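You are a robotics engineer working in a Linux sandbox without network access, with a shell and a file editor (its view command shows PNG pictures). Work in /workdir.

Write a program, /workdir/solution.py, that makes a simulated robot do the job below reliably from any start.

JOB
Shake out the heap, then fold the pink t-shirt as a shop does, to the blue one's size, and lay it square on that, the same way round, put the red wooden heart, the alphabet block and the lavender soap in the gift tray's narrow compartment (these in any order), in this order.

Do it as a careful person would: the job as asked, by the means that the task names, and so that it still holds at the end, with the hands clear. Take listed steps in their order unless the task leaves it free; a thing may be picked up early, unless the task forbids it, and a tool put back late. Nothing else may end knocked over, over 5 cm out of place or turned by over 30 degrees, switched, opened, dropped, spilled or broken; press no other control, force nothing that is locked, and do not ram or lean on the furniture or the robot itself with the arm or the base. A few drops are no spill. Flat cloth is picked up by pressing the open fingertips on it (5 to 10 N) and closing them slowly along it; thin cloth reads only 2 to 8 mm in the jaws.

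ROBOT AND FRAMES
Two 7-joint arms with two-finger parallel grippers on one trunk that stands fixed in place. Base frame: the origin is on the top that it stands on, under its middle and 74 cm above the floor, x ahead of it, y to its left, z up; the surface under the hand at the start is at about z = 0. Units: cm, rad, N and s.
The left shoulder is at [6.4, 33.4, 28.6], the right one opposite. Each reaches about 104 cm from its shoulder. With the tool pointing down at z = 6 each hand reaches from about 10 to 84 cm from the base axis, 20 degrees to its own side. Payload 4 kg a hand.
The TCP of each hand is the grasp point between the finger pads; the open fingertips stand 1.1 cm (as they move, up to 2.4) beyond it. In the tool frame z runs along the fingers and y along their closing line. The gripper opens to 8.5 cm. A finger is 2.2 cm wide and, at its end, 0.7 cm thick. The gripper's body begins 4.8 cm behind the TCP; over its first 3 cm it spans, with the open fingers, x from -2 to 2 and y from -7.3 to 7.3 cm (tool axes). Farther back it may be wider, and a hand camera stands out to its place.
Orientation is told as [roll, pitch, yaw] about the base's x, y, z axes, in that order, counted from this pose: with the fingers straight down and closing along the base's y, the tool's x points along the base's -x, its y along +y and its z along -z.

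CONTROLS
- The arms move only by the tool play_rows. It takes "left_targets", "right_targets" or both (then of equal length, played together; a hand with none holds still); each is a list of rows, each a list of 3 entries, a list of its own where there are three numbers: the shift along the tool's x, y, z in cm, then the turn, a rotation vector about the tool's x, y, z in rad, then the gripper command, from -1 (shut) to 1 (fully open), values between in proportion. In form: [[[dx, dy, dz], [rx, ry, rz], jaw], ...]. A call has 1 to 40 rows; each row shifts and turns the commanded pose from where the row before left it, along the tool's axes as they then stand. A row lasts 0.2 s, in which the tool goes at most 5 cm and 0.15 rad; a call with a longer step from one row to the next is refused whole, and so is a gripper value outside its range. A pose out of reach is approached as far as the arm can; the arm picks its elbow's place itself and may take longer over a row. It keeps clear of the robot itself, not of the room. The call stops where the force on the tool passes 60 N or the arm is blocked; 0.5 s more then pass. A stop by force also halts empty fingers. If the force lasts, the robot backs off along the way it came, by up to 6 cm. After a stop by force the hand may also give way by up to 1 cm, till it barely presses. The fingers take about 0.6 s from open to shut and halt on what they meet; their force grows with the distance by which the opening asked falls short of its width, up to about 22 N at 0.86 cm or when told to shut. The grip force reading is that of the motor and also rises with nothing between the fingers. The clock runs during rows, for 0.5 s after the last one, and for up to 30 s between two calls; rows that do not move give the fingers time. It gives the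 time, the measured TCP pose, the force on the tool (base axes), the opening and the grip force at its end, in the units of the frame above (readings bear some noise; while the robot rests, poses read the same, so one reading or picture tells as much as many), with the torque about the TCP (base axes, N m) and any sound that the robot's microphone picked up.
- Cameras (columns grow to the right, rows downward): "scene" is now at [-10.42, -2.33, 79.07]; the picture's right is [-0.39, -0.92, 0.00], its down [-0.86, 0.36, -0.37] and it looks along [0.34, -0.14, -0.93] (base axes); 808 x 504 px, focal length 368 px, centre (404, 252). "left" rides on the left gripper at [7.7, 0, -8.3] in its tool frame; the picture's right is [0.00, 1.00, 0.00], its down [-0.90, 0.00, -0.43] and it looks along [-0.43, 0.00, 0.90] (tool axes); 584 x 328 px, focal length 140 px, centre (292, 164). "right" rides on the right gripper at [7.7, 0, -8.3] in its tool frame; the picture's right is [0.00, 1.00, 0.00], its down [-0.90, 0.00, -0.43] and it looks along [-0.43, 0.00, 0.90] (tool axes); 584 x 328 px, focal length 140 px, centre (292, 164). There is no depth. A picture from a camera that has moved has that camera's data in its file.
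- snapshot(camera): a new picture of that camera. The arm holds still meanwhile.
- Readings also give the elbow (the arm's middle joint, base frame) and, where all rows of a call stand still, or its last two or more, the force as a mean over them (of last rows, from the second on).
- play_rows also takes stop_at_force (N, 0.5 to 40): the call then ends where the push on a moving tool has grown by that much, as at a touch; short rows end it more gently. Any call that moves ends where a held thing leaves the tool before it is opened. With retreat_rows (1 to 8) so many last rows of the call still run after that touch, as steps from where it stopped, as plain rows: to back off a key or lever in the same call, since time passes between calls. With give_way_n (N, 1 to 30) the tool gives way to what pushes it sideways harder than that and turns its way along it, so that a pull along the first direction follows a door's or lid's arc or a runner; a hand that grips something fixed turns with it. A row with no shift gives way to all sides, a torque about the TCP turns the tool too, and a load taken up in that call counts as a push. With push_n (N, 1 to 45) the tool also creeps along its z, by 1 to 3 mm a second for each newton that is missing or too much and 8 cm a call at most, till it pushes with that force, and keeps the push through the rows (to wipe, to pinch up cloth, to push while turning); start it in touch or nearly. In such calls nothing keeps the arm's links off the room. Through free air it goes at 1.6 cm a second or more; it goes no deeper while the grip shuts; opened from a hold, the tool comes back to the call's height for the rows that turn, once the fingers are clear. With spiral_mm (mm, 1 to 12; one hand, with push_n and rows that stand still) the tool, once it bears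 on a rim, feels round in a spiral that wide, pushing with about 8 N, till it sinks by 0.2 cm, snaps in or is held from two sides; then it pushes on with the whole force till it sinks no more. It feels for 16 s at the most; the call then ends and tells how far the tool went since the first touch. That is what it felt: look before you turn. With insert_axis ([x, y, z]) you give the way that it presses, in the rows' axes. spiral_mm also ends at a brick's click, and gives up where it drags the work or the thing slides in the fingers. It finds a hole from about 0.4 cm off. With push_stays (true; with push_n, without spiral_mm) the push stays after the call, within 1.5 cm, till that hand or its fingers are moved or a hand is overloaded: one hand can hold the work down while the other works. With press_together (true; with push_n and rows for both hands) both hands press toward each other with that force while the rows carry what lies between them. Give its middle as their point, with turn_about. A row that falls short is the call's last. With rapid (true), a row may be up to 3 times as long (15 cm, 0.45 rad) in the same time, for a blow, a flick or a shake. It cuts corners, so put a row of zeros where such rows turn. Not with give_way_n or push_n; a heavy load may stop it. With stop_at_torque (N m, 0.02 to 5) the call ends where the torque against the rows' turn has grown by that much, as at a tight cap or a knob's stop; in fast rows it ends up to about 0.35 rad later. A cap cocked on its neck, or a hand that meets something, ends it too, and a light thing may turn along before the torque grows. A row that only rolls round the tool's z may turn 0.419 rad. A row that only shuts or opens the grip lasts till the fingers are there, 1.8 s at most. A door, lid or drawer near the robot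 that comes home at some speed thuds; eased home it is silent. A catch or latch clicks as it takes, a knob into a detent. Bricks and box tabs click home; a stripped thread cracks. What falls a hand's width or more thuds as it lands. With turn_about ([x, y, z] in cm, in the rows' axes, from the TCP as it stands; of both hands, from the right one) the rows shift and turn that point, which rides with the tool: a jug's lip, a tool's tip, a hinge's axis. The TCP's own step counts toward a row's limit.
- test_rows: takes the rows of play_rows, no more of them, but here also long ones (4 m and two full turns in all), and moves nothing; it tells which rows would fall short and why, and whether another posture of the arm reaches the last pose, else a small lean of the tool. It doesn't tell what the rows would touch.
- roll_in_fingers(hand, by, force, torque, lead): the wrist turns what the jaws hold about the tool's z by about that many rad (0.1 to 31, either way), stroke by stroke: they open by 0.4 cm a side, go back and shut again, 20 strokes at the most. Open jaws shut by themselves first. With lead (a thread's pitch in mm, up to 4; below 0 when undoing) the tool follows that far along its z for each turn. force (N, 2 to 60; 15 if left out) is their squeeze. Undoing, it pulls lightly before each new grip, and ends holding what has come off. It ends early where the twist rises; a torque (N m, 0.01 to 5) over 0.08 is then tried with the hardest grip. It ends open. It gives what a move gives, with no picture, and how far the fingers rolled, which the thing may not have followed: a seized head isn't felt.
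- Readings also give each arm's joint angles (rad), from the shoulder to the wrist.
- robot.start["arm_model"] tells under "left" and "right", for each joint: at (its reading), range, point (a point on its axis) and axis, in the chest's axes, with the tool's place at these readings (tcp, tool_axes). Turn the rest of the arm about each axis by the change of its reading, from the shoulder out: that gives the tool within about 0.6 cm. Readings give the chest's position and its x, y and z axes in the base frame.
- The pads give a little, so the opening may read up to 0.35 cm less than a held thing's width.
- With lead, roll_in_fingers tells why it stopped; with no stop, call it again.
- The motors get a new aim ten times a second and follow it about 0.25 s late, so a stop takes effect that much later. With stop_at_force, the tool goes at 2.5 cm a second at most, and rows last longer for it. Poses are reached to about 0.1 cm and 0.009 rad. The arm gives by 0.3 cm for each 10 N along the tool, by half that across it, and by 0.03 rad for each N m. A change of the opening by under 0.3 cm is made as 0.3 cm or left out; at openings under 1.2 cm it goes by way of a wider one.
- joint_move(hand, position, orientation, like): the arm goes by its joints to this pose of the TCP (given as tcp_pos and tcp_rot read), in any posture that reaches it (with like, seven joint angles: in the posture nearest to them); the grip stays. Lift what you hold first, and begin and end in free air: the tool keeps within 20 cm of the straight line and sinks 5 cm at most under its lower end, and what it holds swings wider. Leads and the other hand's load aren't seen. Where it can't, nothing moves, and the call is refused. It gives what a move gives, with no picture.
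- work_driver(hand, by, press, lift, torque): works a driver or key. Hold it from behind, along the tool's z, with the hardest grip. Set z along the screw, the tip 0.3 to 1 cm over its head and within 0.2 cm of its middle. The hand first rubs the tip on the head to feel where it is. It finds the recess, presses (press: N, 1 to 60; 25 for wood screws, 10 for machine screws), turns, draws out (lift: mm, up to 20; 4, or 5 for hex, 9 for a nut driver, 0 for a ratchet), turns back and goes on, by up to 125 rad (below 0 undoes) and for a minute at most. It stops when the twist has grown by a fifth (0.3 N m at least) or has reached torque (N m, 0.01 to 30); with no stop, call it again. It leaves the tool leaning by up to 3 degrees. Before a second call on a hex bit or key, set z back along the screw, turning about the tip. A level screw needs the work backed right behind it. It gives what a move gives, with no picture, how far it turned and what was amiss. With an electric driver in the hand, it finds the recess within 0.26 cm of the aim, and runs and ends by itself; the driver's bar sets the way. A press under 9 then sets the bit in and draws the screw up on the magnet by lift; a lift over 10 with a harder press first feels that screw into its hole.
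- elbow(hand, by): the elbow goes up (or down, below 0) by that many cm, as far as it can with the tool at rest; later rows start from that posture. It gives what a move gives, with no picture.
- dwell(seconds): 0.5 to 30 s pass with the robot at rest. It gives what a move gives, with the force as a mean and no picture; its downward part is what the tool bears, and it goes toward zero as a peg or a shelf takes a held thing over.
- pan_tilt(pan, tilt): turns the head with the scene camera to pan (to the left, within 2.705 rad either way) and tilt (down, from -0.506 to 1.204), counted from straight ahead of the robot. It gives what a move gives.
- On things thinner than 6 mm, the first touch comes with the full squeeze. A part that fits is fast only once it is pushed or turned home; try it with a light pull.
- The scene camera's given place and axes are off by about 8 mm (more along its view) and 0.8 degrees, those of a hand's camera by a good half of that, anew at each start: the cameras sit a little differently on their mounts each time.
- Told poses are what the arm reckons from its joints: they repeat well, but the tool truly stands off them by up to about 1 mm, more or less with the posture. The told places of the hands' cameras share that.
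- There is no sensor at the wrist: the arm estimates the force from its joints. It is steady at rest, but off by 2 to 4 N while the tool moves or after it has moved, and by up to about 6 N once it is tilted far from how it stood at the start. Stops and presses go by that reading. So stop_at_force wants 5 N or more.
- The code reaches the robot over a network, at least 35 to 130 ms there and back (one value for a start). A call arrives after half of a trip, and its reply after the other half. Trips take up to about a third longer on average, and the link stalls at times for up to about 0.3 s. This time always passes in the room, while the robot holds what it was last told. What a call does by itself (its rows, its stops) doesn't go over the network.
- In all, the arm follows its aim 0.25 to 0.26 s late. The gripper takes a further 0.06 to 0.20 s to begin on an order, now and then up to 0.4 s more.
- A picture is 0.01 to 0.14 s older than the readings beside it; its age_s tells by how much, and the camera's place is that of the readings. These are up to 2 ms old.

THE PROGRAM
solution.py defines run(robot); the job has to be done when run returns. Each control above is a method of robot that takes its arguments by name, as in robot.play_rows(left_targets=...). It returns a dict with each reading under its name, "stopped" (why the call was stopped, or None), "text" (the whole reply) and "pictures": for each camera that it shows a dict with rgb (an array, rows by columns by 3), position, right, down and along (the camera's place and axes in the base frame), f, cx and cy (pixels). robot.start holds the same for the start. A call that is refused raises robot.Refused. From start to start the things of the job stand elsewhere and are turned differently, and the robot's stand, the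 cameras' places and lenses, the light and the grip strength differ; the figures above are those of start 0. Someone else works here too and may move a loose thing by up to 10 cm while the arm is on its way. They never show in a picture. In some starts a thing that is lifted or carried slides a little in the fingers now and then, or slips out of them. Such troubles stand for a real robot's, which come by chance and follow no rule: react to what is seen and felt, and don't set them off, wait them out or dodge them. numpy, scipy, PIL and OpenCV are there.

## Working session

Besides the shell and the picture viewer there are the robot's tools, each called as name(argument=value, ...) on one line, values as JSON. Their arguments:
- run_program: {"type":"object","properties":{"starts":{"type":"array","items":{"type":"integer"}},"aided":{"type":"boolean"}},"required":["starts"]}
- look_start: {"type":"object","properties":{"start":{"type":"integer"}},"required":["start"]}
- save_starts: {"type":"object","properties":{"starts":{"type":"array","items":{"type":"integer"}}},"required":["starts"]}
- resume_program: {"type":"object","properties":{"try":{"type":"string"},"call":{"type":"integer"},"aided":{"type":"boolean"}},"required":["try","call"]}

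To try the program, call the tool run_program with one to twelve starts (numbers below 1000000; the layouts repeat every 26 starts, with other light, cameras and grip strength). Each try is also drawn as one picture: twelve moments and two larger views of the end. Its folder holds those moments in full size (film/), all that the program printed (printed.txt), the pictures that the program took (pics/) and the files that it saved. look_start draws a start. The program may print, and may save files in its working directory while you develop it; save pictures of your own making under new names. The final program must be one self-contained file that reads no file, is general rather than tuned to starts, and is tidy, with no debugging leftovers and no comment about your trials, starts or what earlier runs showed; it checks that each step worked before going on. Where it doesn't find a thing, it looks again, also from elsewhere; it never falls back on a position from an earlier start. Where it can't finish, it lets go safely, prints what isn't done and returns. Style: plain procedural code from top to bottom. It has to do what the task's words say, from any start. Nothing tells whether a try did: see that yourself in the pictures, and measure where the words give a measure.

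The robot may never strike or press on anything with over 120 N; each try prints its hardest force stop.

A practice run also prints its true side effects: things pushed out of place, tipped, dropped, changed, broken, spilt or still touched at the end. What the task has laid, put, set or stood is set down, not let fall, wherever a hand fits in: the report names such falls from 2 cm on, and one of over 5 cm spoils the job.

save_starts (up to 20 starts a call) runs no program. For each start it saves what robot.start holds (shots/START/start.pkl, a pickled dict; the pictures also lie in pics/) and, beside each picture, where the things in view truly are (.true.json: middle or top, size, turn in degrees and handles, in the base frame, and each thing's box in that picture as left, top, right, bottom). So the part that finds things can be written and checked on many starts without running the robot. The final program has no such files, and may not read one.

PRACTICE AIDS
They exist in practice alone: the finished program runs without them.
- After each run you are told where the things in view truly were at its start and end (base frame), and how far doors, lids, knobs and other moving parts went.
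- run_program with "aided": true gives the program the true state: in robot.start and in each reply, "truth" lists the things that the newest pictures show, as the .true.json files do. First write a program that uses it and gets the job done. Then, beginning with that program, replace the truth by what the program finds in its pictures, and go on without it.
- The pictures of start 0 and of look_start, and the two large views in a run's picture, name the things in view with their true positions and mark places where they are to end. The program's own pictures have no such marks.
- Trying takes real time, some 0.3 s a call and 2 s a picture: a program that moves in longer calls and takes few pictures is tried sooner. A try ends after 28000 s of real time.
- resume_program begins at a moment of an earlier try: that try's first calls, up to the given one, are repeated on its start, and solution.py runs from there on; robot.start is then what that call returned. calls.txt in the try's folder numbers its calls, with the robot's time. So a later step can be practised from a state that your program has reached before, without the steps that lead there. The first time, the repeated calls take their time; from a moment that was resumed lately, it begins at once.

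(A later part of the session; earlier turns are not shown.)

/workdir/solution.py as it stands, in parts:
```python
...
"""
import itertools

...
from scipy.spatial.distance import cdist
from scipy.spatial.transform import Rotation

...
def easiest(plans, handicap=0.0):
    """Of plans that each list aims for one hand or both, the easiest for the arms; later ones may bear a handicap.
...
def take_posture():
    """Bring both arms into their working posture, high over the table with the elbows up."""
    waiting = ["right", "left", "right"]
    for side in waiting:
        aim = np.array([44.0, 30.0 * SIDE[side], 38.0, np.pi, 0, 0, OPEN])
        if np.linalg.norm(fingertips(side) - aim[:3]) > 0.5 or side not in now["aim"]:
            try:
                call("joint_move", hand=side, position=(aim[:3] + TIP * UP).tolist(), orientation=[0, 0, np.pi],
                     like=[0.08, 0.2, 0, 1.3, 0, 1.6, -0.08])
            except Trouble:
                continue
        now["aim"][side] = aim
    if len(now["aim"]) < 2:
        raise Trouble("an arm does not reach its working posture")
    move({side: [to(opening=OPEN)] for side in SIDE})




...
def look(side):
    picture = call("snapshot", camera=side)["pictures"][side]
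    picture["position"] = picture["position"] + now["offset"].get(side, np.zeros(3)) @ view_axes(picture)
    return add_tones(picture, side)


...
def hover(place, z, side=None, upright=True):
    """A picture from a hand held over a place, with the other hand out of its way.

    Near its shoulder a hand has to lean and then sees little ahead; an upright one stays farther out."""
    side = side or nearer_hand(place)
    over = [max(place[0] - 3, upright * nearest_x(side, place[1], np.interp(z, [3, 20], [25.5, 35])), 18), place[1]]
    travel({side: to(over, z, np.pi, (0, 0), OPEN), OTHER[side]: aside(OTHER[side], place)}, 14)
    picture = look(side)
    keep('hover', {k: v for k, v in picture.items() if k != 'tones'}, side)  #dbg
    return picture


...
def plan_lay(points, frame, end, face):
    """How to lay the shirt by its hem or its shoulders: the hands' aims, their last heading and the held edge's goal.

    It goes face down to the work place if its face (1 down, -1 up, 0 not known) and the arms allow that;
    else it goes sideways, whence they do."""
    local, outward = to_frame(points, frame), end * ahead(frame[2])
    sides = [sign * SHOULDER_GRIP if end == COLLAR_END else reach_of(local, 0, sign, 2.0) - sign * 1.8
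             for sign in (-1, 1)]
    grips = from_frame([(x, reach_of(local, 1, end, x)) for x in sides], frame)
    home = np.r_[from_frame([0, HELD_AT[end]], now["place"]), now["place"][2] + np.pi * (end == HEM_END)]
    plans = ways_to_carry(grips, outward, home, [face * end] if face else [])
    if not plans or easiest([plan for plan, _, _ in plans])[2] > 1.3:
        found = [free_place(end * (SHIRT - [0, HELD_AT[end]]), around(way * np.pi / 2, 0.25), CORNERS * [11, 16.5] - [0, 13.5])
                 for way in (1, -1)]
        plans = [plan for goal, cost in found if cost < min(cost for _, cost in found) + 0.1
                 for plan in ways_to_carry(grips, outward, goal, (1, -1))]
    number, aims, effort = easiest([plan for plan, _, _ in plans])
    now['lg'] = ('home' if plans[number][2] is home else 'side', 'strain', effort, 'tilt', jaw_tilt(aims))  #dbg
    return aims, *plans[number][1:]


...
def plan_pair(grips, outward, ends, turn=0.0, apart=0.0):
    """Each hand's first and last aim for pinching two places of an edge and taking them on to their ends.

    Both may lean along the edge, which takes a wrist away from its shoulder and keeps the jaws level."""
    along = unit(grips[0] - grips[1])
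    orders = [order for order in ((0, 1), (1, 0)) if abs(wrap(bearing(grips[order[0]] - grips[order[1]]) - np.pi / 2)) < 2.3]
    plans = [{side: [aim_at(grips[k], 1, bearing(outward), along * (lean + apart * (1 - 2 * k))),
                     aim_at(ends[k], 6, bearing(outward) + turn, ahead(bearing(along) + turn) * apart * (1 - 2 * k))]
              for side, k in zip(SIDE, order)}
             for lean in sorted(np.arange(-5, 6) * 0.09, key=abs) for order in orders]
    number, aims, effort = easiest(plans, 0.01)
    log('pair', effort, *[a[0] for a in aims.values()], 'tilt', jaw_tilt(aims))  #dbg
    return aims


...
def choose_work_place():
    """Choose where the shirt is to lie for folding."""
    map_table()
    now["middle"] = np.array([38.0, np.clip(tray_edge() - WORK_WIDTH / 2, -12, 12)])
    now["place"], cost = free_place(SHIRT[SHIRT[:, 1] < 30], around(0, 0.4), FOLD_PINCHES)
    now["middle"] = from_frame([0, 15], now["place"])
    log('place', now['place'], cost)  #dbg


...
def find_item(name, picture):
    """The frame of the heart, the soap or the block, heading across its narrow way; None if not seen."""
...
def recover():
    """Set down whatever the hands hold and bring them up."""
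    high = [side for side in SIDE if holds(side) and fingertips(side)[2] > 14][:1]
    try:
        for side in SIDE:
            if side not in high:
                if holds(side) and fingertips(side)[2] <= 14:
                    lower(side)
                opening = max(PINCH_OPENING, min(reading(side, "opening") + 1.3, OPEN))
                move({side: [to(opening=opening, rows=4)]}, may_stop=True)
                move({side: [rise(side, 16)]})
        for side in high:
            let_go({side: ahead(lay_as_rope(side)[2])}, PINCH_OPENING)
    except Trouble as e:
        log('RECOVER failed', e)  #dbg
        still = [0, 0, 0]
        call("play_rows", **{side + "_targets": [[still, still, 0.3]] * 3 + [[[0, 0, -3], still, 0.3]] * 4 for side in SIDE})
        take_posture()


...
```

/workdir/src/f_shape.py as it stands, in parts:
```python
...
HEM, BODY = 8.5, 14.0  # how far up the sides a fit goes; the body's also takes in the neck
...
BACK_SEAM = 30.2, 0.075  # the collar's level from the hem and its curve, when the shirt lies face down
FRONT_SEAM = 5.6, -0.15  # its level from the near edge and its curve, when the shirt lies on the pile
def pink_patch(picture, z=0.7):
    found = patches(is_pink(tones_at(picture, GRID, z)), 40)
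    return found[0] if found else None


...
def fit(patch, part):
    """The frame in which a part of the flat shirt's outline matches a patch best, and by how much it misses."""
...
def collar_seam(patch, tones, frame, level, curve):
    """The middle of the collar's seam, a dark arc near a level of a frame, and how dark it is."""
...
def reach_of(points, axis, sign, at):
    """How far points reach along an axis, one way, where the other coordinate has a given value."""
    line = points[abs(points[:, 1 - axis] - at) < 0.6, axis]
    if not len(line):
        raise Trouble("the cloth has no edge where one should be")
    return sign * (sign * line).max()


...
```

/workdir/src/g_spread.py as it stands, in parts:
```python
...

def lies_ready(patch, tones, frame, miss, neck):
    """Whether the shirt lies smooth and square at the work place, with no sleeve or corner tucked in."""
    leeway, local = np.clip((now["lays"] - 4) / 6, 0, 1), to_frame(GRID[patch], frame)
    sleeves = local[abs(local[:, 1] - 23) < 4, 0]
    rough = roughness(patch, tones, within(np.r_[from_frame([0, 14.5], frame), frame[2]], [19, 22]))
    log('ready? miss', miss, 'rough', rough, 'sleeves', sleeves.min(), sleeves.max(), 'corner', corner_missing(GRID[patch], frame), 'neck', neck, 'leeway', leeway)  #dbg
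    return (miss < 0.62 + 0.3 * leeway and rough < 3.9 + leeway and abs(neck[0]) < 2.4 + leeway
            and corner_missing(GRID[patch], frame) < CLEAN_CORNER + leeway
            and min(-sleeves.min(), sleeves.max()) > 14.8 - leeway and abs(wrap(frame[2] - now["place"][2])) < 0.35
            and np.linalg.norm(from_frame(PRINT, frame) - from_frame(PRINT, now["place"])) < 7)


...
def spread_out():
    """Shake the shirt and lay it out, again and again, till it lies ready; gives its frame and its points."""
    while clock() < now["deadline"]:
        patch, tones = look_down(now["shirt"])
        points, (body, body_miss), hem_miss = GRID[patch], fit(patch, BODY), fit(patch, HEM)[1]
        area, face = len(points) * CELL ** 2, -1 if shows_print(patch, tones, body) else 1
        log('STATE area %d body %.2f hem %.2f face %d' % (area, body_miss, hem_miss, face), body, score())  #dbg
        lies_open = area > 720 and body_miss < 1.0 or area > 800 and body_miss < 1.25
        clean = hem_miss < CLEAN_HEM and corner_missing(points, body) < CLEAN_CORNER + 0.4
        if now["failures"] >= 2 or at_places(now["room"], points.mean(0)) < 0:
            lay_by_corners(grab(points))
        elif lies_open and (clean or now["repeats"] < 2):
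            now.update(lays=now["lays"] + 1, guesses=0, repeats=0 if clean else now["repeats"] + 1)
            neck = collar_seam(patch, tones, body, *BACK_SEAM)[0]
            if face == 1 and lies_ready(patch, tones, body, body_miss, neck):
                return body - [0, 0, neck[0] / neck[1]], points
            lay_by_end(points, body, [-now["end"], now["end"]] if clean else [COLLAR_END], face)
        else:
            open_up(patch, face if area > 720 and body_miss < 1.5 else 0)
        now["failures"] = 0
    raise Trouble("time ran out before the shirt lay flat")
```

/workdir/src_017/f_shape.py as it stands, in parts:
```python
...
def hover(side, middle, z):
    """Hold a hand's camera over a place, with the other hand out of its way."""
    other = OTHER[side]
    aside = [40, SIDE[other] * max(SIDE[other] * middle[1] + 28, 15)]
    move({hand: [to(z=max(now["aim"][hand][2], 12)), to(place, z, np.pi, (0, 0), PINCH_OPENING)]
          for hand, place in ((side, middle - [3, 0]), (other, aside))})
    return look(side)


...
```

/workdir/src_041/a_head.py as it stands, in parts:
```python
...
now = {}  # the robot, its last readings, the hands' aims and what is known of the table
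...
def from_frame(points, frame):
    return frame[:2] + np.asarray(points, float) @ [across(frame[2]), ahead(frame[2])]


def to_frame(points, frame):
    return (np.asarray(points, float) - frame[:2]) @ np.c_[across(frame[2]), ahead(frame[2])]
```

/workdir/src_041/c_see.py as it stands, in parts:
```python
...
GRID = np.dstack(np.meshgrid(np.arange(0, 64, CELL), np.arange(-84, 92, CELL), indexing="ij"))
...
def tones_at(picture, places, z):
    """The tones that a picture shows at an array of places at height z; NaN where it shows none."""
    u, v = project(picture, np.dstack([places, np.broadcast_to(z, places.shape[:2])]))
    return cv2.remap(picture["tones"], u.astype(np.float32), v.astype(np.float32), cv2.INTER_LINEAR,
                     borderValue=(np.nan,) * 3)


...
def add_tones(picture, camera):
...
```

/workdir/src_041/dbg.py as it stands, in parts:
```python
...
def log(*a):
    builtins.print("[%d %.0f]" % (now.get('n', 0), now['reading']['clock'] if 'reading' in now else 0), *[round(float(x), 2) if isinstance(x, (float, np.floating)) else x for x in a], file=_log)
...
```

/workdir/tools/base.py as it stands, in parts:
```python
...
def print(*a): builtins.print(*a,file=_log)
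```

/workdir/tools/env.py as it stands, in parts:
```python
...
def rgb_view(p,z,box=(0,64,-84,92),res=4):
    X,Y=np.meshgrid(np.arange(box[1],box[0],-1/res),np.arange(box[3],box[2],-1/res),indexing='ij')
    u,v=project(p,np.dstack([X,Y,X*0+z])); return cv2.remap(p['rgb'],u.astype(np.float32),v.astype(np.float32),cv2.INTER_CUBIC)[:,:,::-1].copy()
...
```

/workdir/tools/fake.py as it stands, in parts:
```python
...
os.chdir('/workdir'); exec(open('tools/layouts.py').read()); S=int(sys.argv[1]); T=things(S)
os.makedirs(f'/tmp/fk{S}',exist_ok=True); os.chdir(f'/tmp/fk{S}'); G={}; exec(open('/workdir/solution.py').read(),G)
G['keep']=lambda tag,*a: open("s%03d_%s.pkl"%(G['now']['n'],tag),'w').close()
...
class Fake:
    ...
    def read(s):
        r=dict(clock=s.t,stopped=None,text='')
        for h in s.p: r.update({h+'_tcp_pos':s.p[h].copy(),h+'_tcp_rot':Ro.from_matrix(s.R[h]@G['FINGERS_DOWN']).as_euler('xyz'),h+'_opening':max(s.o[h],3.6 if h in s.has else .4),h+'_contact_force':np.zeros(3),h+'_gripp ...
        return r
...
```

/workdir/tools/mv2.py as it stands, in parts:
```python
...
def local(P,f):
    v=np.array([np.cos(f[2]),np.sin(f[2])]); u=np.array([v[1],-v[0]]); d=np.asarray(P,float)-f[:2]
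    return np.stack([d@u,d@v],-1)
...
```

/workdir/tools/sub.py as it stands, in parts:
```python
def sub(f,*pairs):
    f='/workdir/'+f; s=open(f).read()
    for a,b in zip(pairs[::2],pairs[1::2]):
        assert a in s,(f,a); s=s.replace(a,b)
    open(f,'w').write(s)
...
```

```bash
cd /workdir; cat tools/env.py; cat > /tmp/n.py <<'EOF'
exec(open('/workdir/tools/env.py').read())
import re
np.set_printoptions(precision=2,suppress=True,linewidth=200)
R=[];tiles=[]
def load(d,n):
    things,truth,tint=pickle.load(open(glob.glob(f'{d}/s{n:03d}_*.pkl')[0],'rb')); now['tint']=tint
    return add_tones(things[0],things[1]),truth
for f in sorted(glob.glob('runs/037_*/log.txt')+glob.glob('runs/042_*/log.txt')):
    d=f[:-8]
    for l in open(f):
        if 'ready?' in l: n0=int(l[1:].split()[0])
        if 'STACKED' in l:
            p,truth=load(d,int(l[1:].split()[0])); b=truth['folded blue baby t-shirt']; pile=np.r_[b['centre'][:2],np.radians(b['yaw']-90)]
            patch,tones=pink_patch(p,5.9),tones_at(p,GRID,5.9); local=to_frame(GRID[patch],pile)
            c=collar_seam(patch,tones,np.r_[from_frame([local[:,0].mean(),local[:,1].min()],pile),pile[2]],*FRONT_SEAM)[0][0]
            p,truth=load(d,n0); patch,tones=pink_patch(p,0.7),tones_at(p,GRID,0.7); body=fit(patch,BODY)[0]
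            neck=collar_seam(patch,tones,body,*BACK_SEAM)[0]; L=to_frame(GRID[patch],body)
            top=[L[L[:,1]>y,0] for y in (27,29,30.5)]; mids=[(t.min()+t.max())/2 if len(t) else 0 for t in top]
            tn=to_frame(truth['pink baby t-shirt']['neck'][:2],body)[0]
            side=np.mean([reach_of(L,0,s,14) for s in (-1,1)])
            R.append([c+neck[0],neck[0],*mids,tn,side])
R=np.array(R); np.save('/tmp/R.npy',R); print(R)
print('std',R.std(0),'mean',R.mean(0)); print(np.corrcoef(R.T)[0])
for cols in ([1],[2],[3],[4],[6],[1,3],[1,4],[1,2,3,4,6]):
    A=np.c_[R[:,cols],np.ones(len(R))]; w=np.linalg.lstsq(A,R[:,0],rcond=None)[0]; print(cols,w,(R[:,0]-A@w).std().round(2))
EOF
python3 /tmp/n.py
```

```text
import glob,pickle,sys
for f in sorted(glob.glob('/workdir/src/[a-z]_*.py')): exec(open(f).read())
np.set_printoptions(precision=2,suppress=True,linewidth=200)
def load(run,s,tag): return pickle.load(open(sorted(glob.glob(f'/workdir/runs/{run}_start{s}/s*_{tag}.pkl'))[0],'rb'))
def rgb_view(p,z,box=(0,64,-84,92),res=4):
    X,Y=np.meshgrid(np.arange(box[1],box[0],-1/res),np.arange(box[3],box[2],-1/res),indexing='ij')
    u,v=project(p,np.dstack([X,Y,X*0+z])); return cv2.remap(p['rgb'],u.astype(np.float32),v.astype(np.float32),cv2.INTER_CUBIC)[:,:,::-1].copy()
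def px(P,box=(0,64,-84,92),res=4): P=np.atleast_2d(P); return np.int32(np.round(np.c_[(box[3]-P[:,1])*res,(box[1]-P[:,0])*res]))
def sheet(tiles,cols,name='/workdir/out/m.png'):
    tiles=list(tiles); tiles+=[tiles[0]*0]*(-len(tiles)%cols); M=np.vstack([np.hstack(tiles[i:i+cols]) for i in range(0,len(tiles),cols)]); cv2.imwrite(name,M); print(M.shape)
def label(im,s,y=11): cv2.putText(im,s,(2,y),0,0.38,(0,0,0),2); cv2.putText(im,s,(2,y),0,0.38,(255,255,255),1); return im
def tint15(st):
    now['tint']={}; ps=load('015',st,'survey')[0]; add_tones(ps[0],'left'); add_tones(ps[1],'right')
[[-1.5  -0.25  1.   -0.19 -0.86 -0.82  0.01]
 [ 0.5   1.   -0.11 -0.17  0.41  0.79  0.03]
 [ 0.5  -1.   -0.01 -0.95 -1.45 -1.6  -0.44]
 [-2.25 -1.5   0.01 -0.85 -2.24 -1.42 -0.19]
 [-1.25  0.5   0.24  0.38  1.17  0.88  0.09]
 [ 0.5   0.   -0.5  -0.69  0.61  0.01  0.23]
 [ 0.25 -0.5  -0.2  -0.51 -0.68 -0.7   0.19]
 [-1.   -1.    0.44  0.19 -0.31 -0.74 -0.06]
 [ 0.    0.25  0.12 -0.87 -1.4  -0.72  0.07]
 [-0.5  -1.5   0.35  0.07 -0.33 -0.98  0.04]
 [ 1.   -1.75 -0.39 -0.39 -1.01 -1.76 -0.39]
 [-1.   -1.25 -0.31 -0.78 -1.63 -1.43 -0.25]
 [-0.75 -0.25  1.08  1.21  0.33  0.44 -0.12]
 [ 1.5   0.5   0.51  0.64  0.51  0.56  0.26]
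 [-0.25 -0.25  0.7   1.33  1.12 -0.31 -0.02]
 [ 0.    0.75 -0.92  0.29 -0.17  0.11 -0.21]
 [-1.5  -1.5   0.06 -1.31 -2.56 -1.79  0.06]
 [ 0.25  0.25  0.38  2.02  2.19  0.85  0.23]
 [ 0.5  -0.5   0.06  0.34 -0.14 -0.91 -0.14]
 [-1.   -1.25  0.47 -0.54 -1.96 -1.43 -0.14]
 [ 0.75  1.5   1.6   1.25  0.44  0.6   0.19]
 [-1.   -1.    0.32 -0.43 -0.18 -0.28  0.2 ]
 [-0.5   2.   -0.    0.23  1.5   0.91  0.18]
 [ 0.   -0.5  -0.91 -2.17 -1.45 -0.7  -0.29]
 [-1.   -0.5  -0.28 -0.31 -0.33 -0.94  0.04]
 [-1.   -0.5  -0.51 -0.7  -0.28 -0.88 -0.03]
 [-1.    0.25 -1.18 -1.25 -1.83 -1.34 -0.19]
 [ 0.25 -0.25 -0.3  -1.02 -1.52 -0.63 -0.31]
 [ 1.5  -1.75  0.72  0.22 -1.16 -0.63  0.22]
 [-0.25 -2.   -0.12 -0.21 -0.81 -0.64 -0.07]
 [ 0.25 -0.5   0.44 -0.46 -0.61 -0.61  0.02]
 [ 0.   -0.25  0.76  0.2  -0.22 -0.74  0.16]
 [ 1.   -1.25  0.85 -0.03 -1.15 -2.1  -0.15]
 [ 0.5   0.    0.14  0.3   0.2  -0.2  -0.05]]
std [0.89 0.93 0.59 0.83 1.08 0.82 0.19] mean [-0.19 -0.41  0.13 -0.15 -0.47 -0.56 -0.02]
[1.   0.15 0.13 0.26 0.25 0.19 0.11]
[1] [ 0.14 -0.13] 0.87
[2] [ 0.19 -0.22] 0.88
[3] [ 0.27 -0.15] 0.86
[4] [ 0.21 -0.1 ] 0.86
[6] [ 0.53 -0.18] 0.88
[1, 3] [ 0.07  0.25 -0.13] 0.85
[1, 4] [-0.01  0.21 -0.1 ] 0.86
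[1, 2, 3, 4, 6] [ 0.03  0.01  0.17  0.1  -0.18 -0.11] 0.85
```

```bash
cd /workdir; cat > /tmp/e.py <<'EOF'
exec(open('/workdir/tools/sub.py').read())
sub('src/g_spread.py','''            neck = collar_seam(patch, tones, body, *BACK_SEAM)[0]
            if face == 1 and lies_ready(patch, tones, body, body_miss, neck):
                return body - [0, 0, neck[0] / neck[1]], points
''','''            if face == 1 and lies_ready(patch, tones, body, body_miss):
                return body, points
''','def lies_ready(patch, tones, frame, miss, neck):','def lies_ready(patch, tones, frame, miss):',
'''    sleeves = local[abs(local[:, 1] - 23) < 4, 0]
''','''    sleeves, neck = local[abs(local[:, 1] - 23) < 4, 0], collar_seam(patch, tones, frame, *BACK_SEAM)[0]
''')
EOF
python3 /tmp/e.py; for s in 131 132; do echo == $s; sed -n '/STACKED/,$p' runs/042_start$s/log.txt | tail -n +2 | sed -E "s/\{'name': '[^']*', /{/; s/'(box|size|in_picture|handles)[^}]*//; s/F\[[^]]*\] //g" | cut -c1-200 | head -60; done
```

```text
== 131
[215 396] board [ 28.9 -34.3  -0.1] {'centre': [28.8, -33.9, 0.4], }
[219 407] pushed l:[42.  15.1 30. ] o4.03 j3 -0.13 r:[ 29.5 -25.1   0.2] o3.03 j3 0.04
[223 413] board [ 29.8 -19.3  -0.1] {'centre': [29.7, -19.0, 0.4], }
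[225 415] search block [ 29.8 -19.3] [ 29.6 -19.1   0. ] 0.2 {'centre': [29.7, -19.0, 2.6], }
[225 415] item block left [ 29.6 -19.1   1.5   1.6   0.    0.    0. ] [17.5 43.7  1.5  3.2  0.   0.   0. ] 0.93
[227 418] tray [29.1 37.4  0.1] 0.15 {'name': "gift tray's narrow compartment", 'top': [17.6, 36.6, 0.5], }
[227 418] item block left [ 29.6 -19.1   1.5   3.1   0.    0.    0. ] [17.  43.   1.5  6.3  0.   0.   0. ] 0.25
[231 426] near block [ 29.7 -19.    0.1] {'centre': [29.7, -19.0, 2.6], }
[234 432] took l:[ 29.7 -19.    1.1] o3.59 j3 -0.17 r:[ 42.1 -45.9  30.1] o4.07 j3 0.51
[238 444] set down l:[16.9 42.9  1.4] o3.59 j3 0.64 r:[ 42.1 -45.9  30.1] o4.07 j3 0.51
[241 455] search block [17. 43.] [20.4 43.3  0.3] 0.14 {'centre': [17.1, 42.9, 2.3], }
[241 455] TROUBLE putting the bloc the block is not in the compartment
[241 455] at l:[18.  43.  13.9] o8.4 j3 0.18 r:[ 42.  -15.2  30. ] o4.07 j3 0.18
[247 463] search block [ 29.8 -19.3] None 0.03 {'centre': [17.1, 42.9, 2.3], }
[249 465] search block [ 39.8 -19.9] None 0.03 {'centre': [17.1, 42.9, 2.3], }
[251 468] search block [ 19.8 -18.7] None 0.03 {'centre': [17.1, 42.9, 2.3], }
[253 471] search block [17.4 36.6] [17.  42.6  0. ] 0.12 {'centre': [17.1, 42.9, 2.3], }
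[255 474] search soap [ 29.8 -19.3] [ 22.  -18.7  -0.2] 0.12 {'centre': [22.1, -18.5, 1.9], }
[255 474] item soap left [ 22.  -18.7   1.5   4.5   0.    0.    0. ] [17.4 36.6  1.5  6.3  0.   0.   0. ] 0.33
[257 477] tray [29.1 37.4  0.1] 0.15 {'name': "gift tray's narrow compartment", 'top': [17.6, 36.6, 0.5], }
[257 477] item soap left [ 22.  -18.7   1.5   4.5   0.    0.    0. ] [17.4 36.6  1.5  6.3  0.   0.   0. ] 0.33
[261 485] near soap [ 22.  -18.5  -0.1] {'centre': [22.1, -18.5, 1.9], }
[264 491] took l:[ 22.  -18.6   1.1] o3.59 j3 0.73 r:[ 41.9 -45.6  30.1] o3.96 j3 0.46
[268 502] set down l:[17.4 36.6  1.7] o3.59 j3 1.06 r:[ 41.9 -45.6  30.1] o3.96 j3 0.46
[271 511] search soap [17.4 36.6] [17.2 36.6  1.6] 0.12 {'centre': [17.3, 36.6, 1.6], }
[273 515] search heart [ 29.8 -19.3] [ 37.1 -19.5   0. ] 0.12 {'centre': [37.4, -19.5, 1.7], }
[273 515] item heart right [ 37.1 -19.5   1.5   4.7   0.    0.    0. ] [17.8 30.2  1.5  3.2  0.   0.   0. ] 0.07
[275 519] tray [29.5 37.1  0.1] 0.14 {'name': "gift tray's narrow compartment", 'top': [17.6, 36.6, 0.5], }
[275 519] item heart right [ 37.1 -19.5   1.5   4.7   0.    0.    0. ] [18.1 30.   1.5  3.2  0.   0.   0. ] 0.05
[279 526] near heart [ 37.2 -19.4  -0.1] {'centre': [37.4, -19.5, 1.7], }
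[282 531] took l:[42.  57.  30.1] o3.96 j3 0.60 r:[ 37.3 -19.4   1.1] o4.0 j3 -0.24
[286 541] set down l:[42.  57.  30.1] o3.96 j3 0.60 r:[18.1 30.1  0.8] o4.0 j3 0.17
[289 548] search heart [18.1 30. ] [17.8 30.3  1.6] 0.12 {'centre': [18.0, 30.1, 1.4], }
== 132
[213 412] board [ 29.5 -57.8   0.2] {'centre': [29.5, -57.8, 0.4], }
[217 425] pushed l:[42.1 15.  30. ] o4.03 j3 0.01 r:[ 27.9 -42.7   0.2] o3.01 j3 0.15
[221 431] board [ 28.  -36.7   0.1] {'centre': [27.9, -36.6, 0.4], }
[223 433] search block [ 28.  -36.7] [ 27.9 -36.5   0.2] 0.16 {'centre': [27.9, -36.5, 2.6], }
[223 433] item block right [ 27.9 -36.5   1.5   3.3   0.    0.    0. ] [25.6 20.9  1.5  3.4  0.   0.   0. ] 0.82
[225 437] tray [38.4 16.8  0.2] 0.13 {'name': "gift tray's narrow compartment", 'top': [27.0, 14.0, 0.5], }
[225 437] item block right [ 27.9 -36.5   1.5   3.3   0.    0.    0. ] [25.4 20.2  1.5  3.4  0.   0.   0. ] 0.12
[229 444] near block [ 28.  -36.6   0.2] {'centre': [27.9, -36.5, 2.6], }
[232 450] took l:[42.  39.8 30.1] o4.03 j3 0.24 r:[ 27.9 -36.5   1.1] o3.6 j3 0.03
[236 460] set down l:[42.  39.8 30.1] o4.03 j3 0.23 r:[25.4 20.2  1.2] o3.6 j3 0.14
[239 467] search block [25.4 20.2] [25.2 20.4  0.2] 0.13 {'centre': [25.2, 20.2, 2.3], }
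[241 470] search soap [ 28.  -36.7] [ 35.1 -35.8   0. ] 0.13 {'centre': [35.4, -35.8, 1.9], }
[241 470] item soap right [ 35.1 -35.8   1.5   1.6   0.    0.    0. ] [26.9 14.   1.5  3.4  0.   0.   0. ] 0.05
[243 474] tray [38.4 16.8  0.2] 0.13 {'name': "gift tray's narrow compartment", 'top': [27.0, 14.0, 0.5], }
[243 474] item soap right [ 35.1 -35.8   1.5   1.6   0.    0.    0. ] [26.9 14.   1.5  3.4  0.   0.   0. ] 0.05
[247 480] near soap [ 35.5 -35.6   0. ] {'centre': [35.4, -35.8, 1.9], }
[250 486] took l:[42.  39.9 30. ] o4.03 j3 0.23 r:[ 35.5 -35.6   1. ] o3.6 j3 0.40
[252 491] STOP stopped in row 18 (right hand): the held thing left the tool; the commanded pose is now the measured one
[252 491] SHORT 15.88 [('left', array([12. , 33.5, 70.2]), [0.0, 0.14, 0.23, 1.66, -0.03, 1.35, 0.23], array([42. , 39.8, 30. ])), ('right', array([ 18.3, -14.2,  64.2]), [1.02, 0.56, 0.16, 1.98, -0.1
left_tcp_pos: [42.0, 39.85, 32.44]
left_tcp_rot: [0.002, 0.0, 3.14]
left_contact_force: [0.3, 0.0, -0.5]
left_moment: [-0.27, 0.0, 0.29]
left_opening: 4.03
left_gripper_force: 0.1
left_joint angles: [0.002, 0.14, 0.227, 1.655, -0.033, 1.353, 0.232]
left_elbow: [12.0, 33.5, 70.21]
right_
[252 491] TROUBLE putting the soap stopped in row 18 (right hand): the held thing left the tool; the commanded pose is now the measured one
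[252 491] at l:[42.  39.8 30. ] o4.03 j3 0.23 r:[30.8 -1.4  5.1] o0.0 j3 0.16
[258 499] search soap [ 28.  -36.7] None 0.13 {'centre': [31.3, -3.4, 1.1], }
[260 501] search soap [ 38.  -35.7] None 0.13 {'centre': [31.3, -3.4, 1.1], }
[262 503] search soap [ 18.1 -37.6] None 0.13 {'centre': [31.3, -3.4, 1.1], }
[264 506] search soap [26.9 14. ] [31.2 -2.4  1.7] 0.13 {'centre': [31.3, -3.4, 1.1], }
[264 506] item soap right [31.2 -2.4  1.5  3.3  0.   0.   0. ] [26.9 14.   1.5  3.4  0.   0.   0. ] 0.03
[266 510] tray [38.4 16.8  0.2] 0.13 {'name': "gift tray's narrow compartment", 'top': [27.0, 14.0, 0.5], }
[266 510] item soap right [31.2 -2.4  1.5  3.3  0.   0.   0. ] [26.9 14.   1.5  3.4  0.   0.   0. ] 0.03
[270 513] near soap [31.5 -3.4  1.7] {'centre': [31.3, -3.4, 1.1], }
[273 520] took l:[42.  39.8 30. ] o4.03 j3 0.17 r:[31.6 -3.3  0.2] o3.6 j3 0.10
[277 526] set down l:[42.  39.8 30. ] o4.03 j3 0.17 r:[26.9 14.   0.7] o3.6 j3 0.12
[280 533] search soap [26.9 14. ] [26.5 14.2  1.8] 0.13 {'centre': [26.7, 14.0, 1.6], }
[282 536] search heart [ 28.  -36.7] [ 20.3 -37.2   0. ] 0.13 {'centre': [20.1, -37.2, 1.7], }
[282 536] item heart left [ 20.3 -37.2   1.5   1.6   0.    0.    0. ] [28.5  7.8  1.5  3.4  0.   0.   0. ] 0.09
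[284 538] tray [38.3 17.1  0.2] 0.15 {'name': "gift tray's narrow compartment", 'top': [27.0, 14.0, 0.5], }
[284 538] item heart left [ 20.3 -37.2   1.5   1.6   0.    0.    0. ] [28.4  8.   1.5  3.4  0.   0.   0. ] 0.09
[286 548] SHORT 6.06 [('left', array([28.5,  0.4, 42.9]), [0.99, 1.24, -1.38, 0.79, 1.21, 1.63, -0.37], array([ 22.1, -31.5,  13.2])), ('right', array([ 23.5, -38.9,  66.4]), [-0.29, 0.44, 0.7, 1.32, 
left_tcp_pos: [22.1, -31.44, 15.63]
left_tcp_rot: [0.005, 0.044, 1.742]
left_contact_force: [-0.7, -0.6, 0.9]
left_moment: [-0.2, -0.12, 0.16]
left_opening: 6.51
left_gripper_force: 0.0
left_joint angles: [0.991, 1.239, -1.375, 0.792, 1.21, 1.627, -0.368]
left_elbow: [28.52, 0.41, 42.89
[286 548] TROUBLE putting the hear a hand fell short by 6 cm
[286 548] at l:[ 22.1 -31.5  13.2] o6.51 j3 -1.38 r:[ 41.9 -64.2  30. ] o4.03 j3 0.70
[288 551] SHORT 2.76 [('left', array([28.5,  0.4, 42.9]), [0.99, 1.24, -1.38, 0.79, 1.21, 1.63, -0.37], array([ 22.1, -31.5,  13.2])), ('right', array([ 23.5, -38.9,  66.4]), [-0.28, 0.44, 0.7, 1.32, 
left_tcp_pos: [22.09, -31.44, 15.64]
left_tcp_rot: [0.005, 0.044, 1.74]
left_contact_force: [-0.6, -0.7, 0.7]
```

```bash
cd /workdir; sed -n '/RECOVER failed/,$p' runs/042_start132/log.txt | grep '^\[' | sed -E "s/\{'name': '[^']*', /{/; s/'(box|size|in_picture|handles)[^}]*//; s/F\[[^]]*\] //g" | cut -c1-200; sed -n '284,298p' runs/042_start132/calls.txt | cut -c1-200; grep -h "SHORT" runs/03[67]*/log.txt | cut -c1-200; ls tools
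```

```text
[288 551] RECOVER failed a hand fell short by 3 cm
[294 564] search heart [ 28.  -36.7] [ 20.4 -37.2   0. ] 0.13 {'centre': [20.1, -37.2, 1.7], }
[294 564] item heart left [ 20.4 -37.2   1.5   1.6   0.    0.    0. ] [28.4  8.   1.5  3.4  0.   0.   0. ] 0.09
[296 566] tray [38.3 17.   0.2] 0.15 {'name': "gift tray's narrow compartment", 'top': [27.0, 14.0, 0.5], }
[296 566] item heart left [ 20.4 -37.2   1.5   1.6   0.    0.    0. ] [28.4  7.9  1.5  3.4  0.   0.   0. ] 0.09
[300 576] near heart [ 20.6 -37.1   0. ] {'centre': [20.1, -37.2, 1.7], }
[303 582] took l:[ 20.6 -37.1   1.1] o3.99 j3 -1.35 r:[ 41.8 -64.1  29.9] o4.03 j3 0.25
[307 591] set down l:[28.5  7.9  0.9] o3.99 j3 -1.29 r:[ 41.8 -64.1  29.9] o4.03 j3 0.25
[310 598] search heart [28.4  7.9] [28.4  8.4  1.8] 0.13 {'centre': [28.7, 7.9, 1.4], }
284 538.5 s snapshot
285 542.6 s play_rows
286 548.5 s play_rows
287 549.7 s play_rows
288 551.0 s play_rows
289 554.5 s play_rows
290 558.2 s joint_move
291 559.4 s play_rows
292 563.6 s play_rows
293 563.6 s snapshot
294 566.5 s play_rows
295 566.5 s snapshot
296 570.6 s play_rows
297 574.9 s play_rows
298 575.9 s play_rows
[483 958] SHORT 8.62 [('left', array([22.3, 20.2, 65.2]), [0.69, 0.52, -0.02, 2.45, 0.04, 0.18, -0.97], array([25.9, 16. ,  1. ])), ('right', array([ 29.1, -32.9,  63.7]), [0.03, 0.59, -0.34, 2.44, 0.
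[354 635] SHORT 15.86 [('left', array([11.9, 33.8, 70.2]), [-0.04, 0.14, 0.19, 1.66, -0.03, 1.35, 0.24], array([42. , 40.1, 30. ])), ('right', array([ 17. , -13.4,  64.2]), [1.08, 0.56, 0.17, 1.97, -0
[296 569] SHORT 38.34 [('left', array([-1.2, 12.8, 64.8]), [1.96, 0.52, 1.24, 2.28, -0.71, 0.81, -0.32], array([20.7,  6.9,  9.6])), ('right', array([20. , -2.8, 54.4]), [1.16, 0.9, 0.53, 1.06, -0.43,
[298 572] SHORT 6.07 [('left', array([-0.7, 13.4, 65.2]), [1.94, 0.5, 1.22, 2.27, -0.68, 0.82, -0.26], array([20.7,  6.9,  9.9])), ('right', array([20. , -2.8, 54.3]), [1.16, 0.9, 0.53, 1.06, -0.43, 1
[544 1055] SHORT 32.61 [('left', array([23.9, 27.7, 66.3]), [0.32, 0.47, -0.43, 2.38, 0.52, 0.37, -0.88], array([27.8, 16.1,  3.9])), ('right', array([ 11.9, -33.3,  70.3]), [0.04, 0.14, 0.27, 1.66, -
[590 1134] SHORT 12.34 [('left', array([23. , 35.1, 67. ]), [-0.09, 0.42, -0.2, 2.4, 0.24, 0.33, -0.59], array([32.9, 31.1,  4. ])), ('right', array([ 11.6, -33.2,  70.3]), [0.06, 0.13, 0.22, 1.66, -0
[359 685] SHORT 21.74 [('left', array([15.2, 34.4, 69.6]), [-0.09, 0.22, 0.43, 1.57, -0.09, 1.38, 0.53], array([42. , 49.4, 30. ])), ('right', array([ 23.4, -15.3,  62.6]), [0.82, 0.63, -0.17, 1.89, 0
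[384 723] SHORT 21.03 [('left', array([15.3, 34.3, 69.6]), [-0.08, 0.22, 0.44, 1.57, -0.09, 1.38, 0.53], array([42. , 49.3, 30. ])), ('right', array([ 24.1, -15.7,  62.4]), [0.78, 0.64, -0.23, 1.88, 0
base.py
big.py
build.sh
cal.py
cal2.py
cap.py
chk.py
e1.py
e10.py
e11.py
e2.py
e3.py
e4.py
e5.py
e6.py
e7.py
e8.py
e9.py
env.py
fake.py
fk.sh
fold.py
fq.py
hemq.py
kin.py
lay_sheet.py
layouts.py
lg.py
mont.py
mv.py
mv2.py
mv3.py
notch.py
notch2.py
p1.py
pv.py
r1.py
rq.py
rq2.py
sheet0.py
st.py
states.py
stk.py
stp.py
stt.py
sub.py
sv.py
t1.py
t2.py
t3.py
t4.py
t5.py
vis.py
x1.py
x2.py
x3.py
xs.sh
xv.py
```

```bash
cd /workdir; cat > /tmp/v.py <<'EOF'
exec(open('/workdir/tools/env.py').read())
things,truth,tint=pickle.load(open(glob.glob('runs/042_start131/s241_*.pkl')[0],'rb')); p=things[0]
a=cv2.resize(p['rgb'][:,:,::-1],None,fx=1.5,fy=1.5); b=rgb_view(p,4.1,(8,30,30,55),22); b=cv2.resize(b,(int(b.shape[1]*a.shape[0]/b.shape[0]),a.shape[0])); cv2.imwrite('out/m.png',np.hstack([a,b])); print(p['position'],p['along'])
EOF
python3 /tmp/v.py
```

```text
[30.02 42.74 19.24] [-0.83 -0.   -0.56]
```

View /workdir/out/m.png

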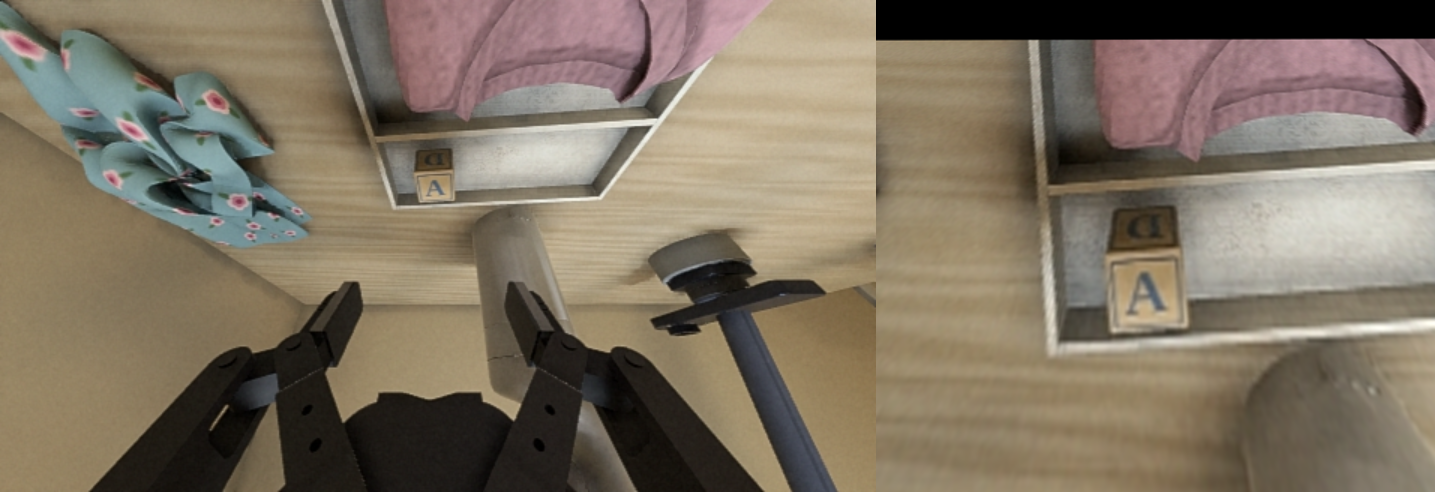

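```bash
cd /workdir; cat > /tmp/n.py <<'EOF'
import glob,pickle,numpy as np
for d in sorted(glob.glob('runs/027_*')+glob.glob('runs/03[67]_*')+glob.glob('runs/042_*')):
    last={}; out=[]
    for f in sorted(glob.glob(d+'/s*.pkl')):
        try: truth=pickle.load(open(f,'rb'))[1]
        except Exception: continue
        for k,t in (truth or {}).items():
            if 'pink' in k or 'centre' not in t: continue
            c=np.array(t['centre'][:2]); 
            if k in last and ('tray' in k or 'blue' in k) and np.linalg.norm(c-last[k])>1.0: out.append((f[-14:-4],k[:12],(c-last[k]).round(1).tolist()))
            last[k]=c
    if out: print(d,out)
EOF
python3 /tmp/n.py; grep -h "TROUBLE" runs/02[4-7]*/log.txt runs/03[67]*/log.txt runs/042*/log.txt | sed -E 's/^\[[0-9 ]+\] TROUBLE //; s/row [0-9]+/row/; s/[0-9]+ cm//' | cut -c1-90 | sort | uniq -c | sort -rn
```

```text
     29 putting the boar the board is not in sight
     28 folding the pink the pink shirt does not lie square on the blue one
     22 folding the pink time ran out before the shirt lay flat
     16 putting the bloc the block is not where it was
     15 folding the pink the cloth's edge is not where it was
     14 putting the soap the tray is not in sight
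     13 putting the soap the soap is not in sight
     13 putting the hear the tray is not in sight
     10 folding the pink a fold came out askew
      9 folding the pink a pinch took no cloth
      7 putting the soap the soap is not where it was
      4 putting the hear stopped in row (right hand): the held thing left the tool; the commanded 
      3 putting the soap stopped in row (right hand): the held thing left the tool; the commanded 
      3 folding the pink the pink shirt's collar is not in the middle
      2 putting the soap stopped in row (left hand): the held thing left the tool; the commanded p
      2 folding the pink there is no room for a pinch
      2 folding the pink stopped in row (right hand): the force on the tool passed its limit at 60
      2 folding the pink stopped in row (left hand): the held thing left the tool; the commanded p
      2 folding the pink a hand fell short by 
      1 putting the hear the jaws missed the heart
      1 putting the hear stopped in row (left hand): the held thing left the tool; the commanded p
      1 putting the hear a hand fell short by 
      1 putting the bloc the block is not in the compartment
      1 putting the bloc stopped in row (left hand): the held thing left the tool; the commanded p
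      1 putting the bloc stopped in row (left hand): the arm was blocked (forearm on something out
      1 putting the bloc a hand fell short by 
      1 folding the pink stopped in row (right hand): the held thing left the tool; the commanded 
      1 folding the pink stopped in row (right hand): the arm was blocked (hand on the other arm);
      1 folding the pink a fold came out rumpled
```

```bash
cd /workdir; cat > /tmp/n.py <<'EOF'
import glob,re,numpy as np
for f in sorted(glob.glob('runs/02[4-7]_*/log.txt')+glob.glob('runs/03[67]_*/log.txt')+glob.glob('runs/042_*/log.txt')):
    last={}
    for l in open(f):
        m=re.match(r"\[(\d+) \d+\] (search|near) (\w+) .*'centre': \[([-\d.]+), ([-\d.]+)",l)
        if m:
            c=np.array([float(m[4]),float(m[5])])
            if m[2]=='near' and m[3] in last and np.linalg.norm(c-last[m[3]])>0.8: print(f,m[1],m[3],last[m[3]],c)
            last[m[3]]=c
EOF
python3 /tmp/n.py; grep -c "is not where it was" runs/02[4-7]*/log.txt runs/03[67]*/log.txt runs/042*/log.txt | grep -v ":0"; cat runs/042_start131/printed.txt; ls runs/042_start131 | grep -v pkl | head -20
```

```text
runs/024_start26/log.txt:4
runs/024_start28/log.txt:11
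runs/024_start31/log.txt:5
runs/024_start34/log.txt:4
runs/024_start36/log.txt:2
runs/024_start39/log.txt:2
runs/024_start40/log.txt:2
runs/024_start42/log.txt:6
runs/024_start43/log.txt:1
runs/024_start48/log.txt:1
clock 553
calls.txt
film
film.png
log.txt
n039.now
n213.now
pics
printed.txt
solution.py
```

```bash
cd /workdir; cat > /tmp/n.py <<'EOF'
import glob,pickle,numpy as np,re
n=0
for d in sorted(glob.glob('runs/02[4-7]_*')+glob.glob('runs/03[67]_*')+glob.glob('runs/042_*')):
    fs=sorted(glob.glob(d+'/s*.pkl')); last={}; out=[]
    log=open(d+'/log.txt').read(); pushes=[int(x) for x in re.findall(r'\[(\d+) \d+\] (?:pushed|took|set down|grabbed)',log)]
    if not pushes: continue
    n+=1; prev=0
    for f in fs:
        try: truth=pickle.load(open(f,'rb'))[1]
        except Exception: continue
        num=int(re.search(r'/s(\d+)_',f)[1])
        for k,t in (truth or {}).items():
            if 'centre' not in t: continue
            if 'pink' in k and num>pushes[0]-3: continue
            c=np.array(t['centre'][:2])
            if k in last and np.linalg.norm(c-last[k][0])>1.5 and not any(last[k][1]-8<=p<=num+2 for p in pushes): out.append((num,k[:12],(c-last[k][0]).round(1).tolist()))
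            if k not in last or (c!=last[k][0]).any(): last[k]=(c,num)
    if out: print(d,out[:4])
print(n)
EOF
python3 /tmp/n.py
```

```text
60
```

View /workdir/runs/042_start146/film.png

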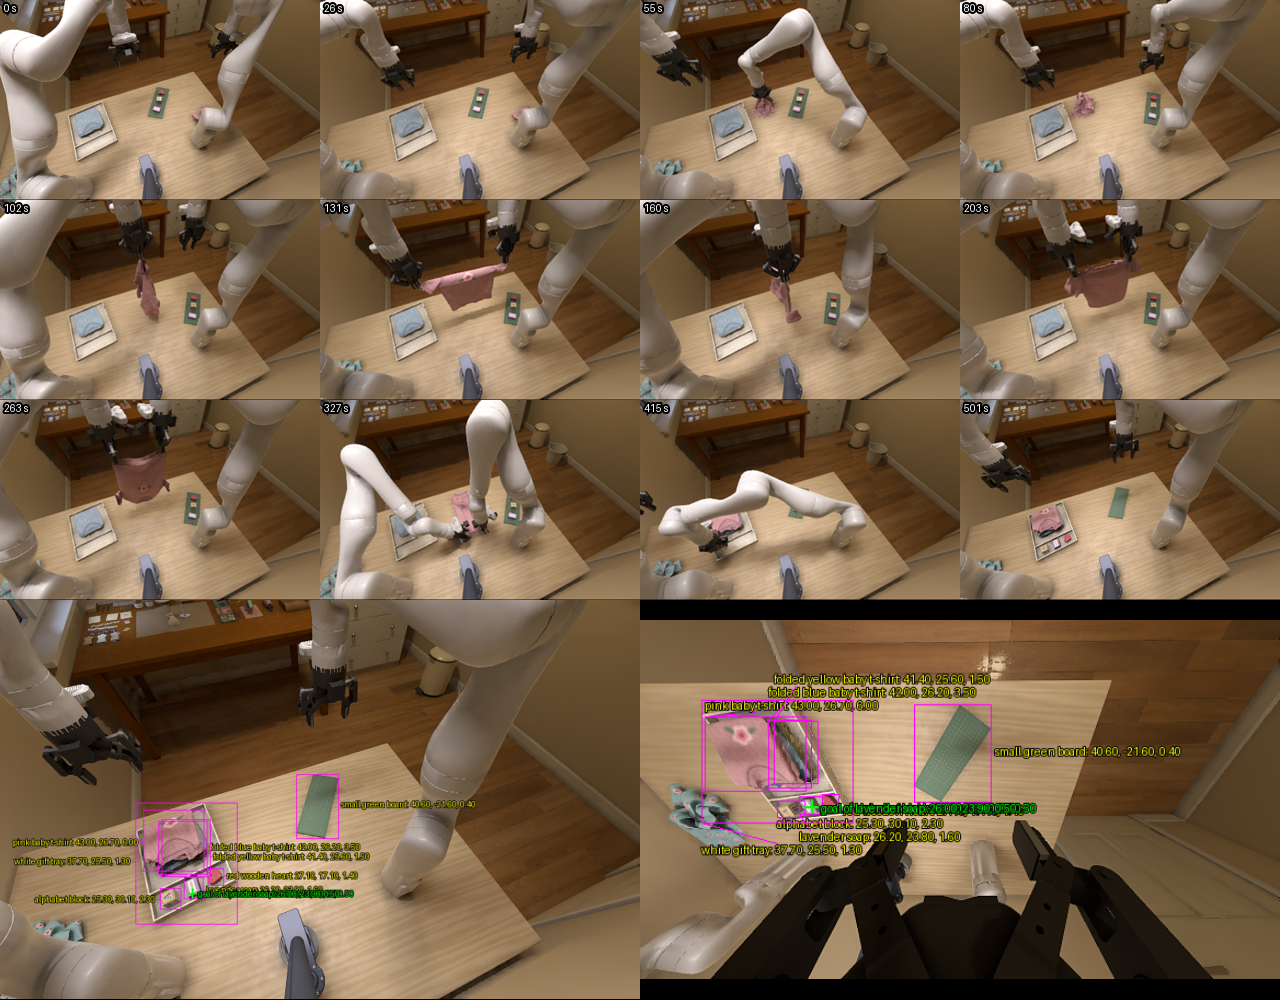

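```bash
cd /workdir; cat > tools/final.py <<'EOF'
import glob,ast,re
s='\n\n\n'.join('\n'.join(l for l in open(f).read().rstrip().split('\n') if not l.rstrip().endswith('#dbg')) for f in sorted(glob.glob('/workdir/src/[a-z]_*.py')))+'\n'
for a,b in [('except Trouble as e:','except Trouble:'),
 ('    number, aims, effort = easiest(plans, 0.01)\n    return aims\n','    return easiest(plans, 0.01)[1]\n'),
 ('number, aims, effort = easiest([plan','number, aims, _ = easiest([plan'),
 ('now["place"], cost = free_place','now["place"], _ = free_place'),
 ('    picture = look(side)\n    return picture\n','    return look(side)\n'),
 ('    picture = look(side)\n    patch = pink_patch(picture)\n','    patch = pink_patch(look(side))\n'),
 ('        picture = look(side)\n        found = find_item(name, picture)\n','        found = find_item(name, look(side))\n')]:
    assert a in s,a; s=s.replace(a,b)
open('/workdir/solution.py','w').write(s)
t=ast.parse(s)
for f in [n for n in ast.walk(t) if isinstance(n,ast.FunctionDef)]:
    st={n.id for n in ast.walk(f) if isinstance(n,ast.Name) and isinstance(n.ctx,ast.Store)}|{a.arg for a in f.args.args}
    ld={n.id for n in ast.walk(f) if isinstance(n,ast.Name) and isinstance(n.ctx,ast.Load)}
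    if st-ld-{'_'}: print('unused in',f.name,st-ld-{'_'})
import builtins
top={n.name for n in t.body if isinstance(n,(ast.FunctionDef,ast.ClassDef))}|{x.id for n in t.body if isinstance(n,ast.Assign) for x in ast.walk(n) if isinstance(x,ast.Name) and isinstance(x.ctx,ast.Store)}
loads={n.id for n in ast.walk(t) if isinstance(n,ast.Name) and isinstance(n.ctx,ast.Load)}
print('unused top',top-loads-{'run'})
known=top|set(dir(builtins))|{n.id for n in ast.walk(t) if isinstance(n,ast.Name) and isinstance(n.ctx,ast.Store)}|{a.arg for n in ast.walk(t) if isinstance(n,ast.arguments) for a in n.args+[x for x in (n.vararg,n.kwarg) if x]}|{'np','cv2','ndimage','cdist','Rotation','itertools','refusal','trouble'}|{n.name for n in ast.walk(t) if isinstance(n,ast.FunctionDef)}
print('undefined',loads-known)
print(len(s.split('\n')),'lines'); [print(i+1,len(l),l.strip()[:60]) for i,l in enumerate(s.split('\n')) if len(l)>120]
EOF
python3 tools/final.py
```

```text
unused top set()
undefined set()
1511 lines
791 125 itertools.product(np.linspace(-4.5, 4.5, 37), np.linspace(-2
1017 127 found = [free_place(end * (SHIRT - [0, HELD_AT[end]]), aroun
1097 125 orders = [order for order in ((0, 1), (1, 0)) if abs(wrap(be
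1201 129 - np.median([sign * reach_of(local, axis, sign, at) for at i
1236 121 """The board's middles after one push along an axis and afte
1246 126 fingers = [from_frame(a + unit(a - b) * (BOARD / 2 + 3), boa
1474 125 call("play_rows", **{side + "_targets": [[still, still, 0.3]
1492 122 now.update(robot=robot, reading=robot.start, aim={}, tint={}
```

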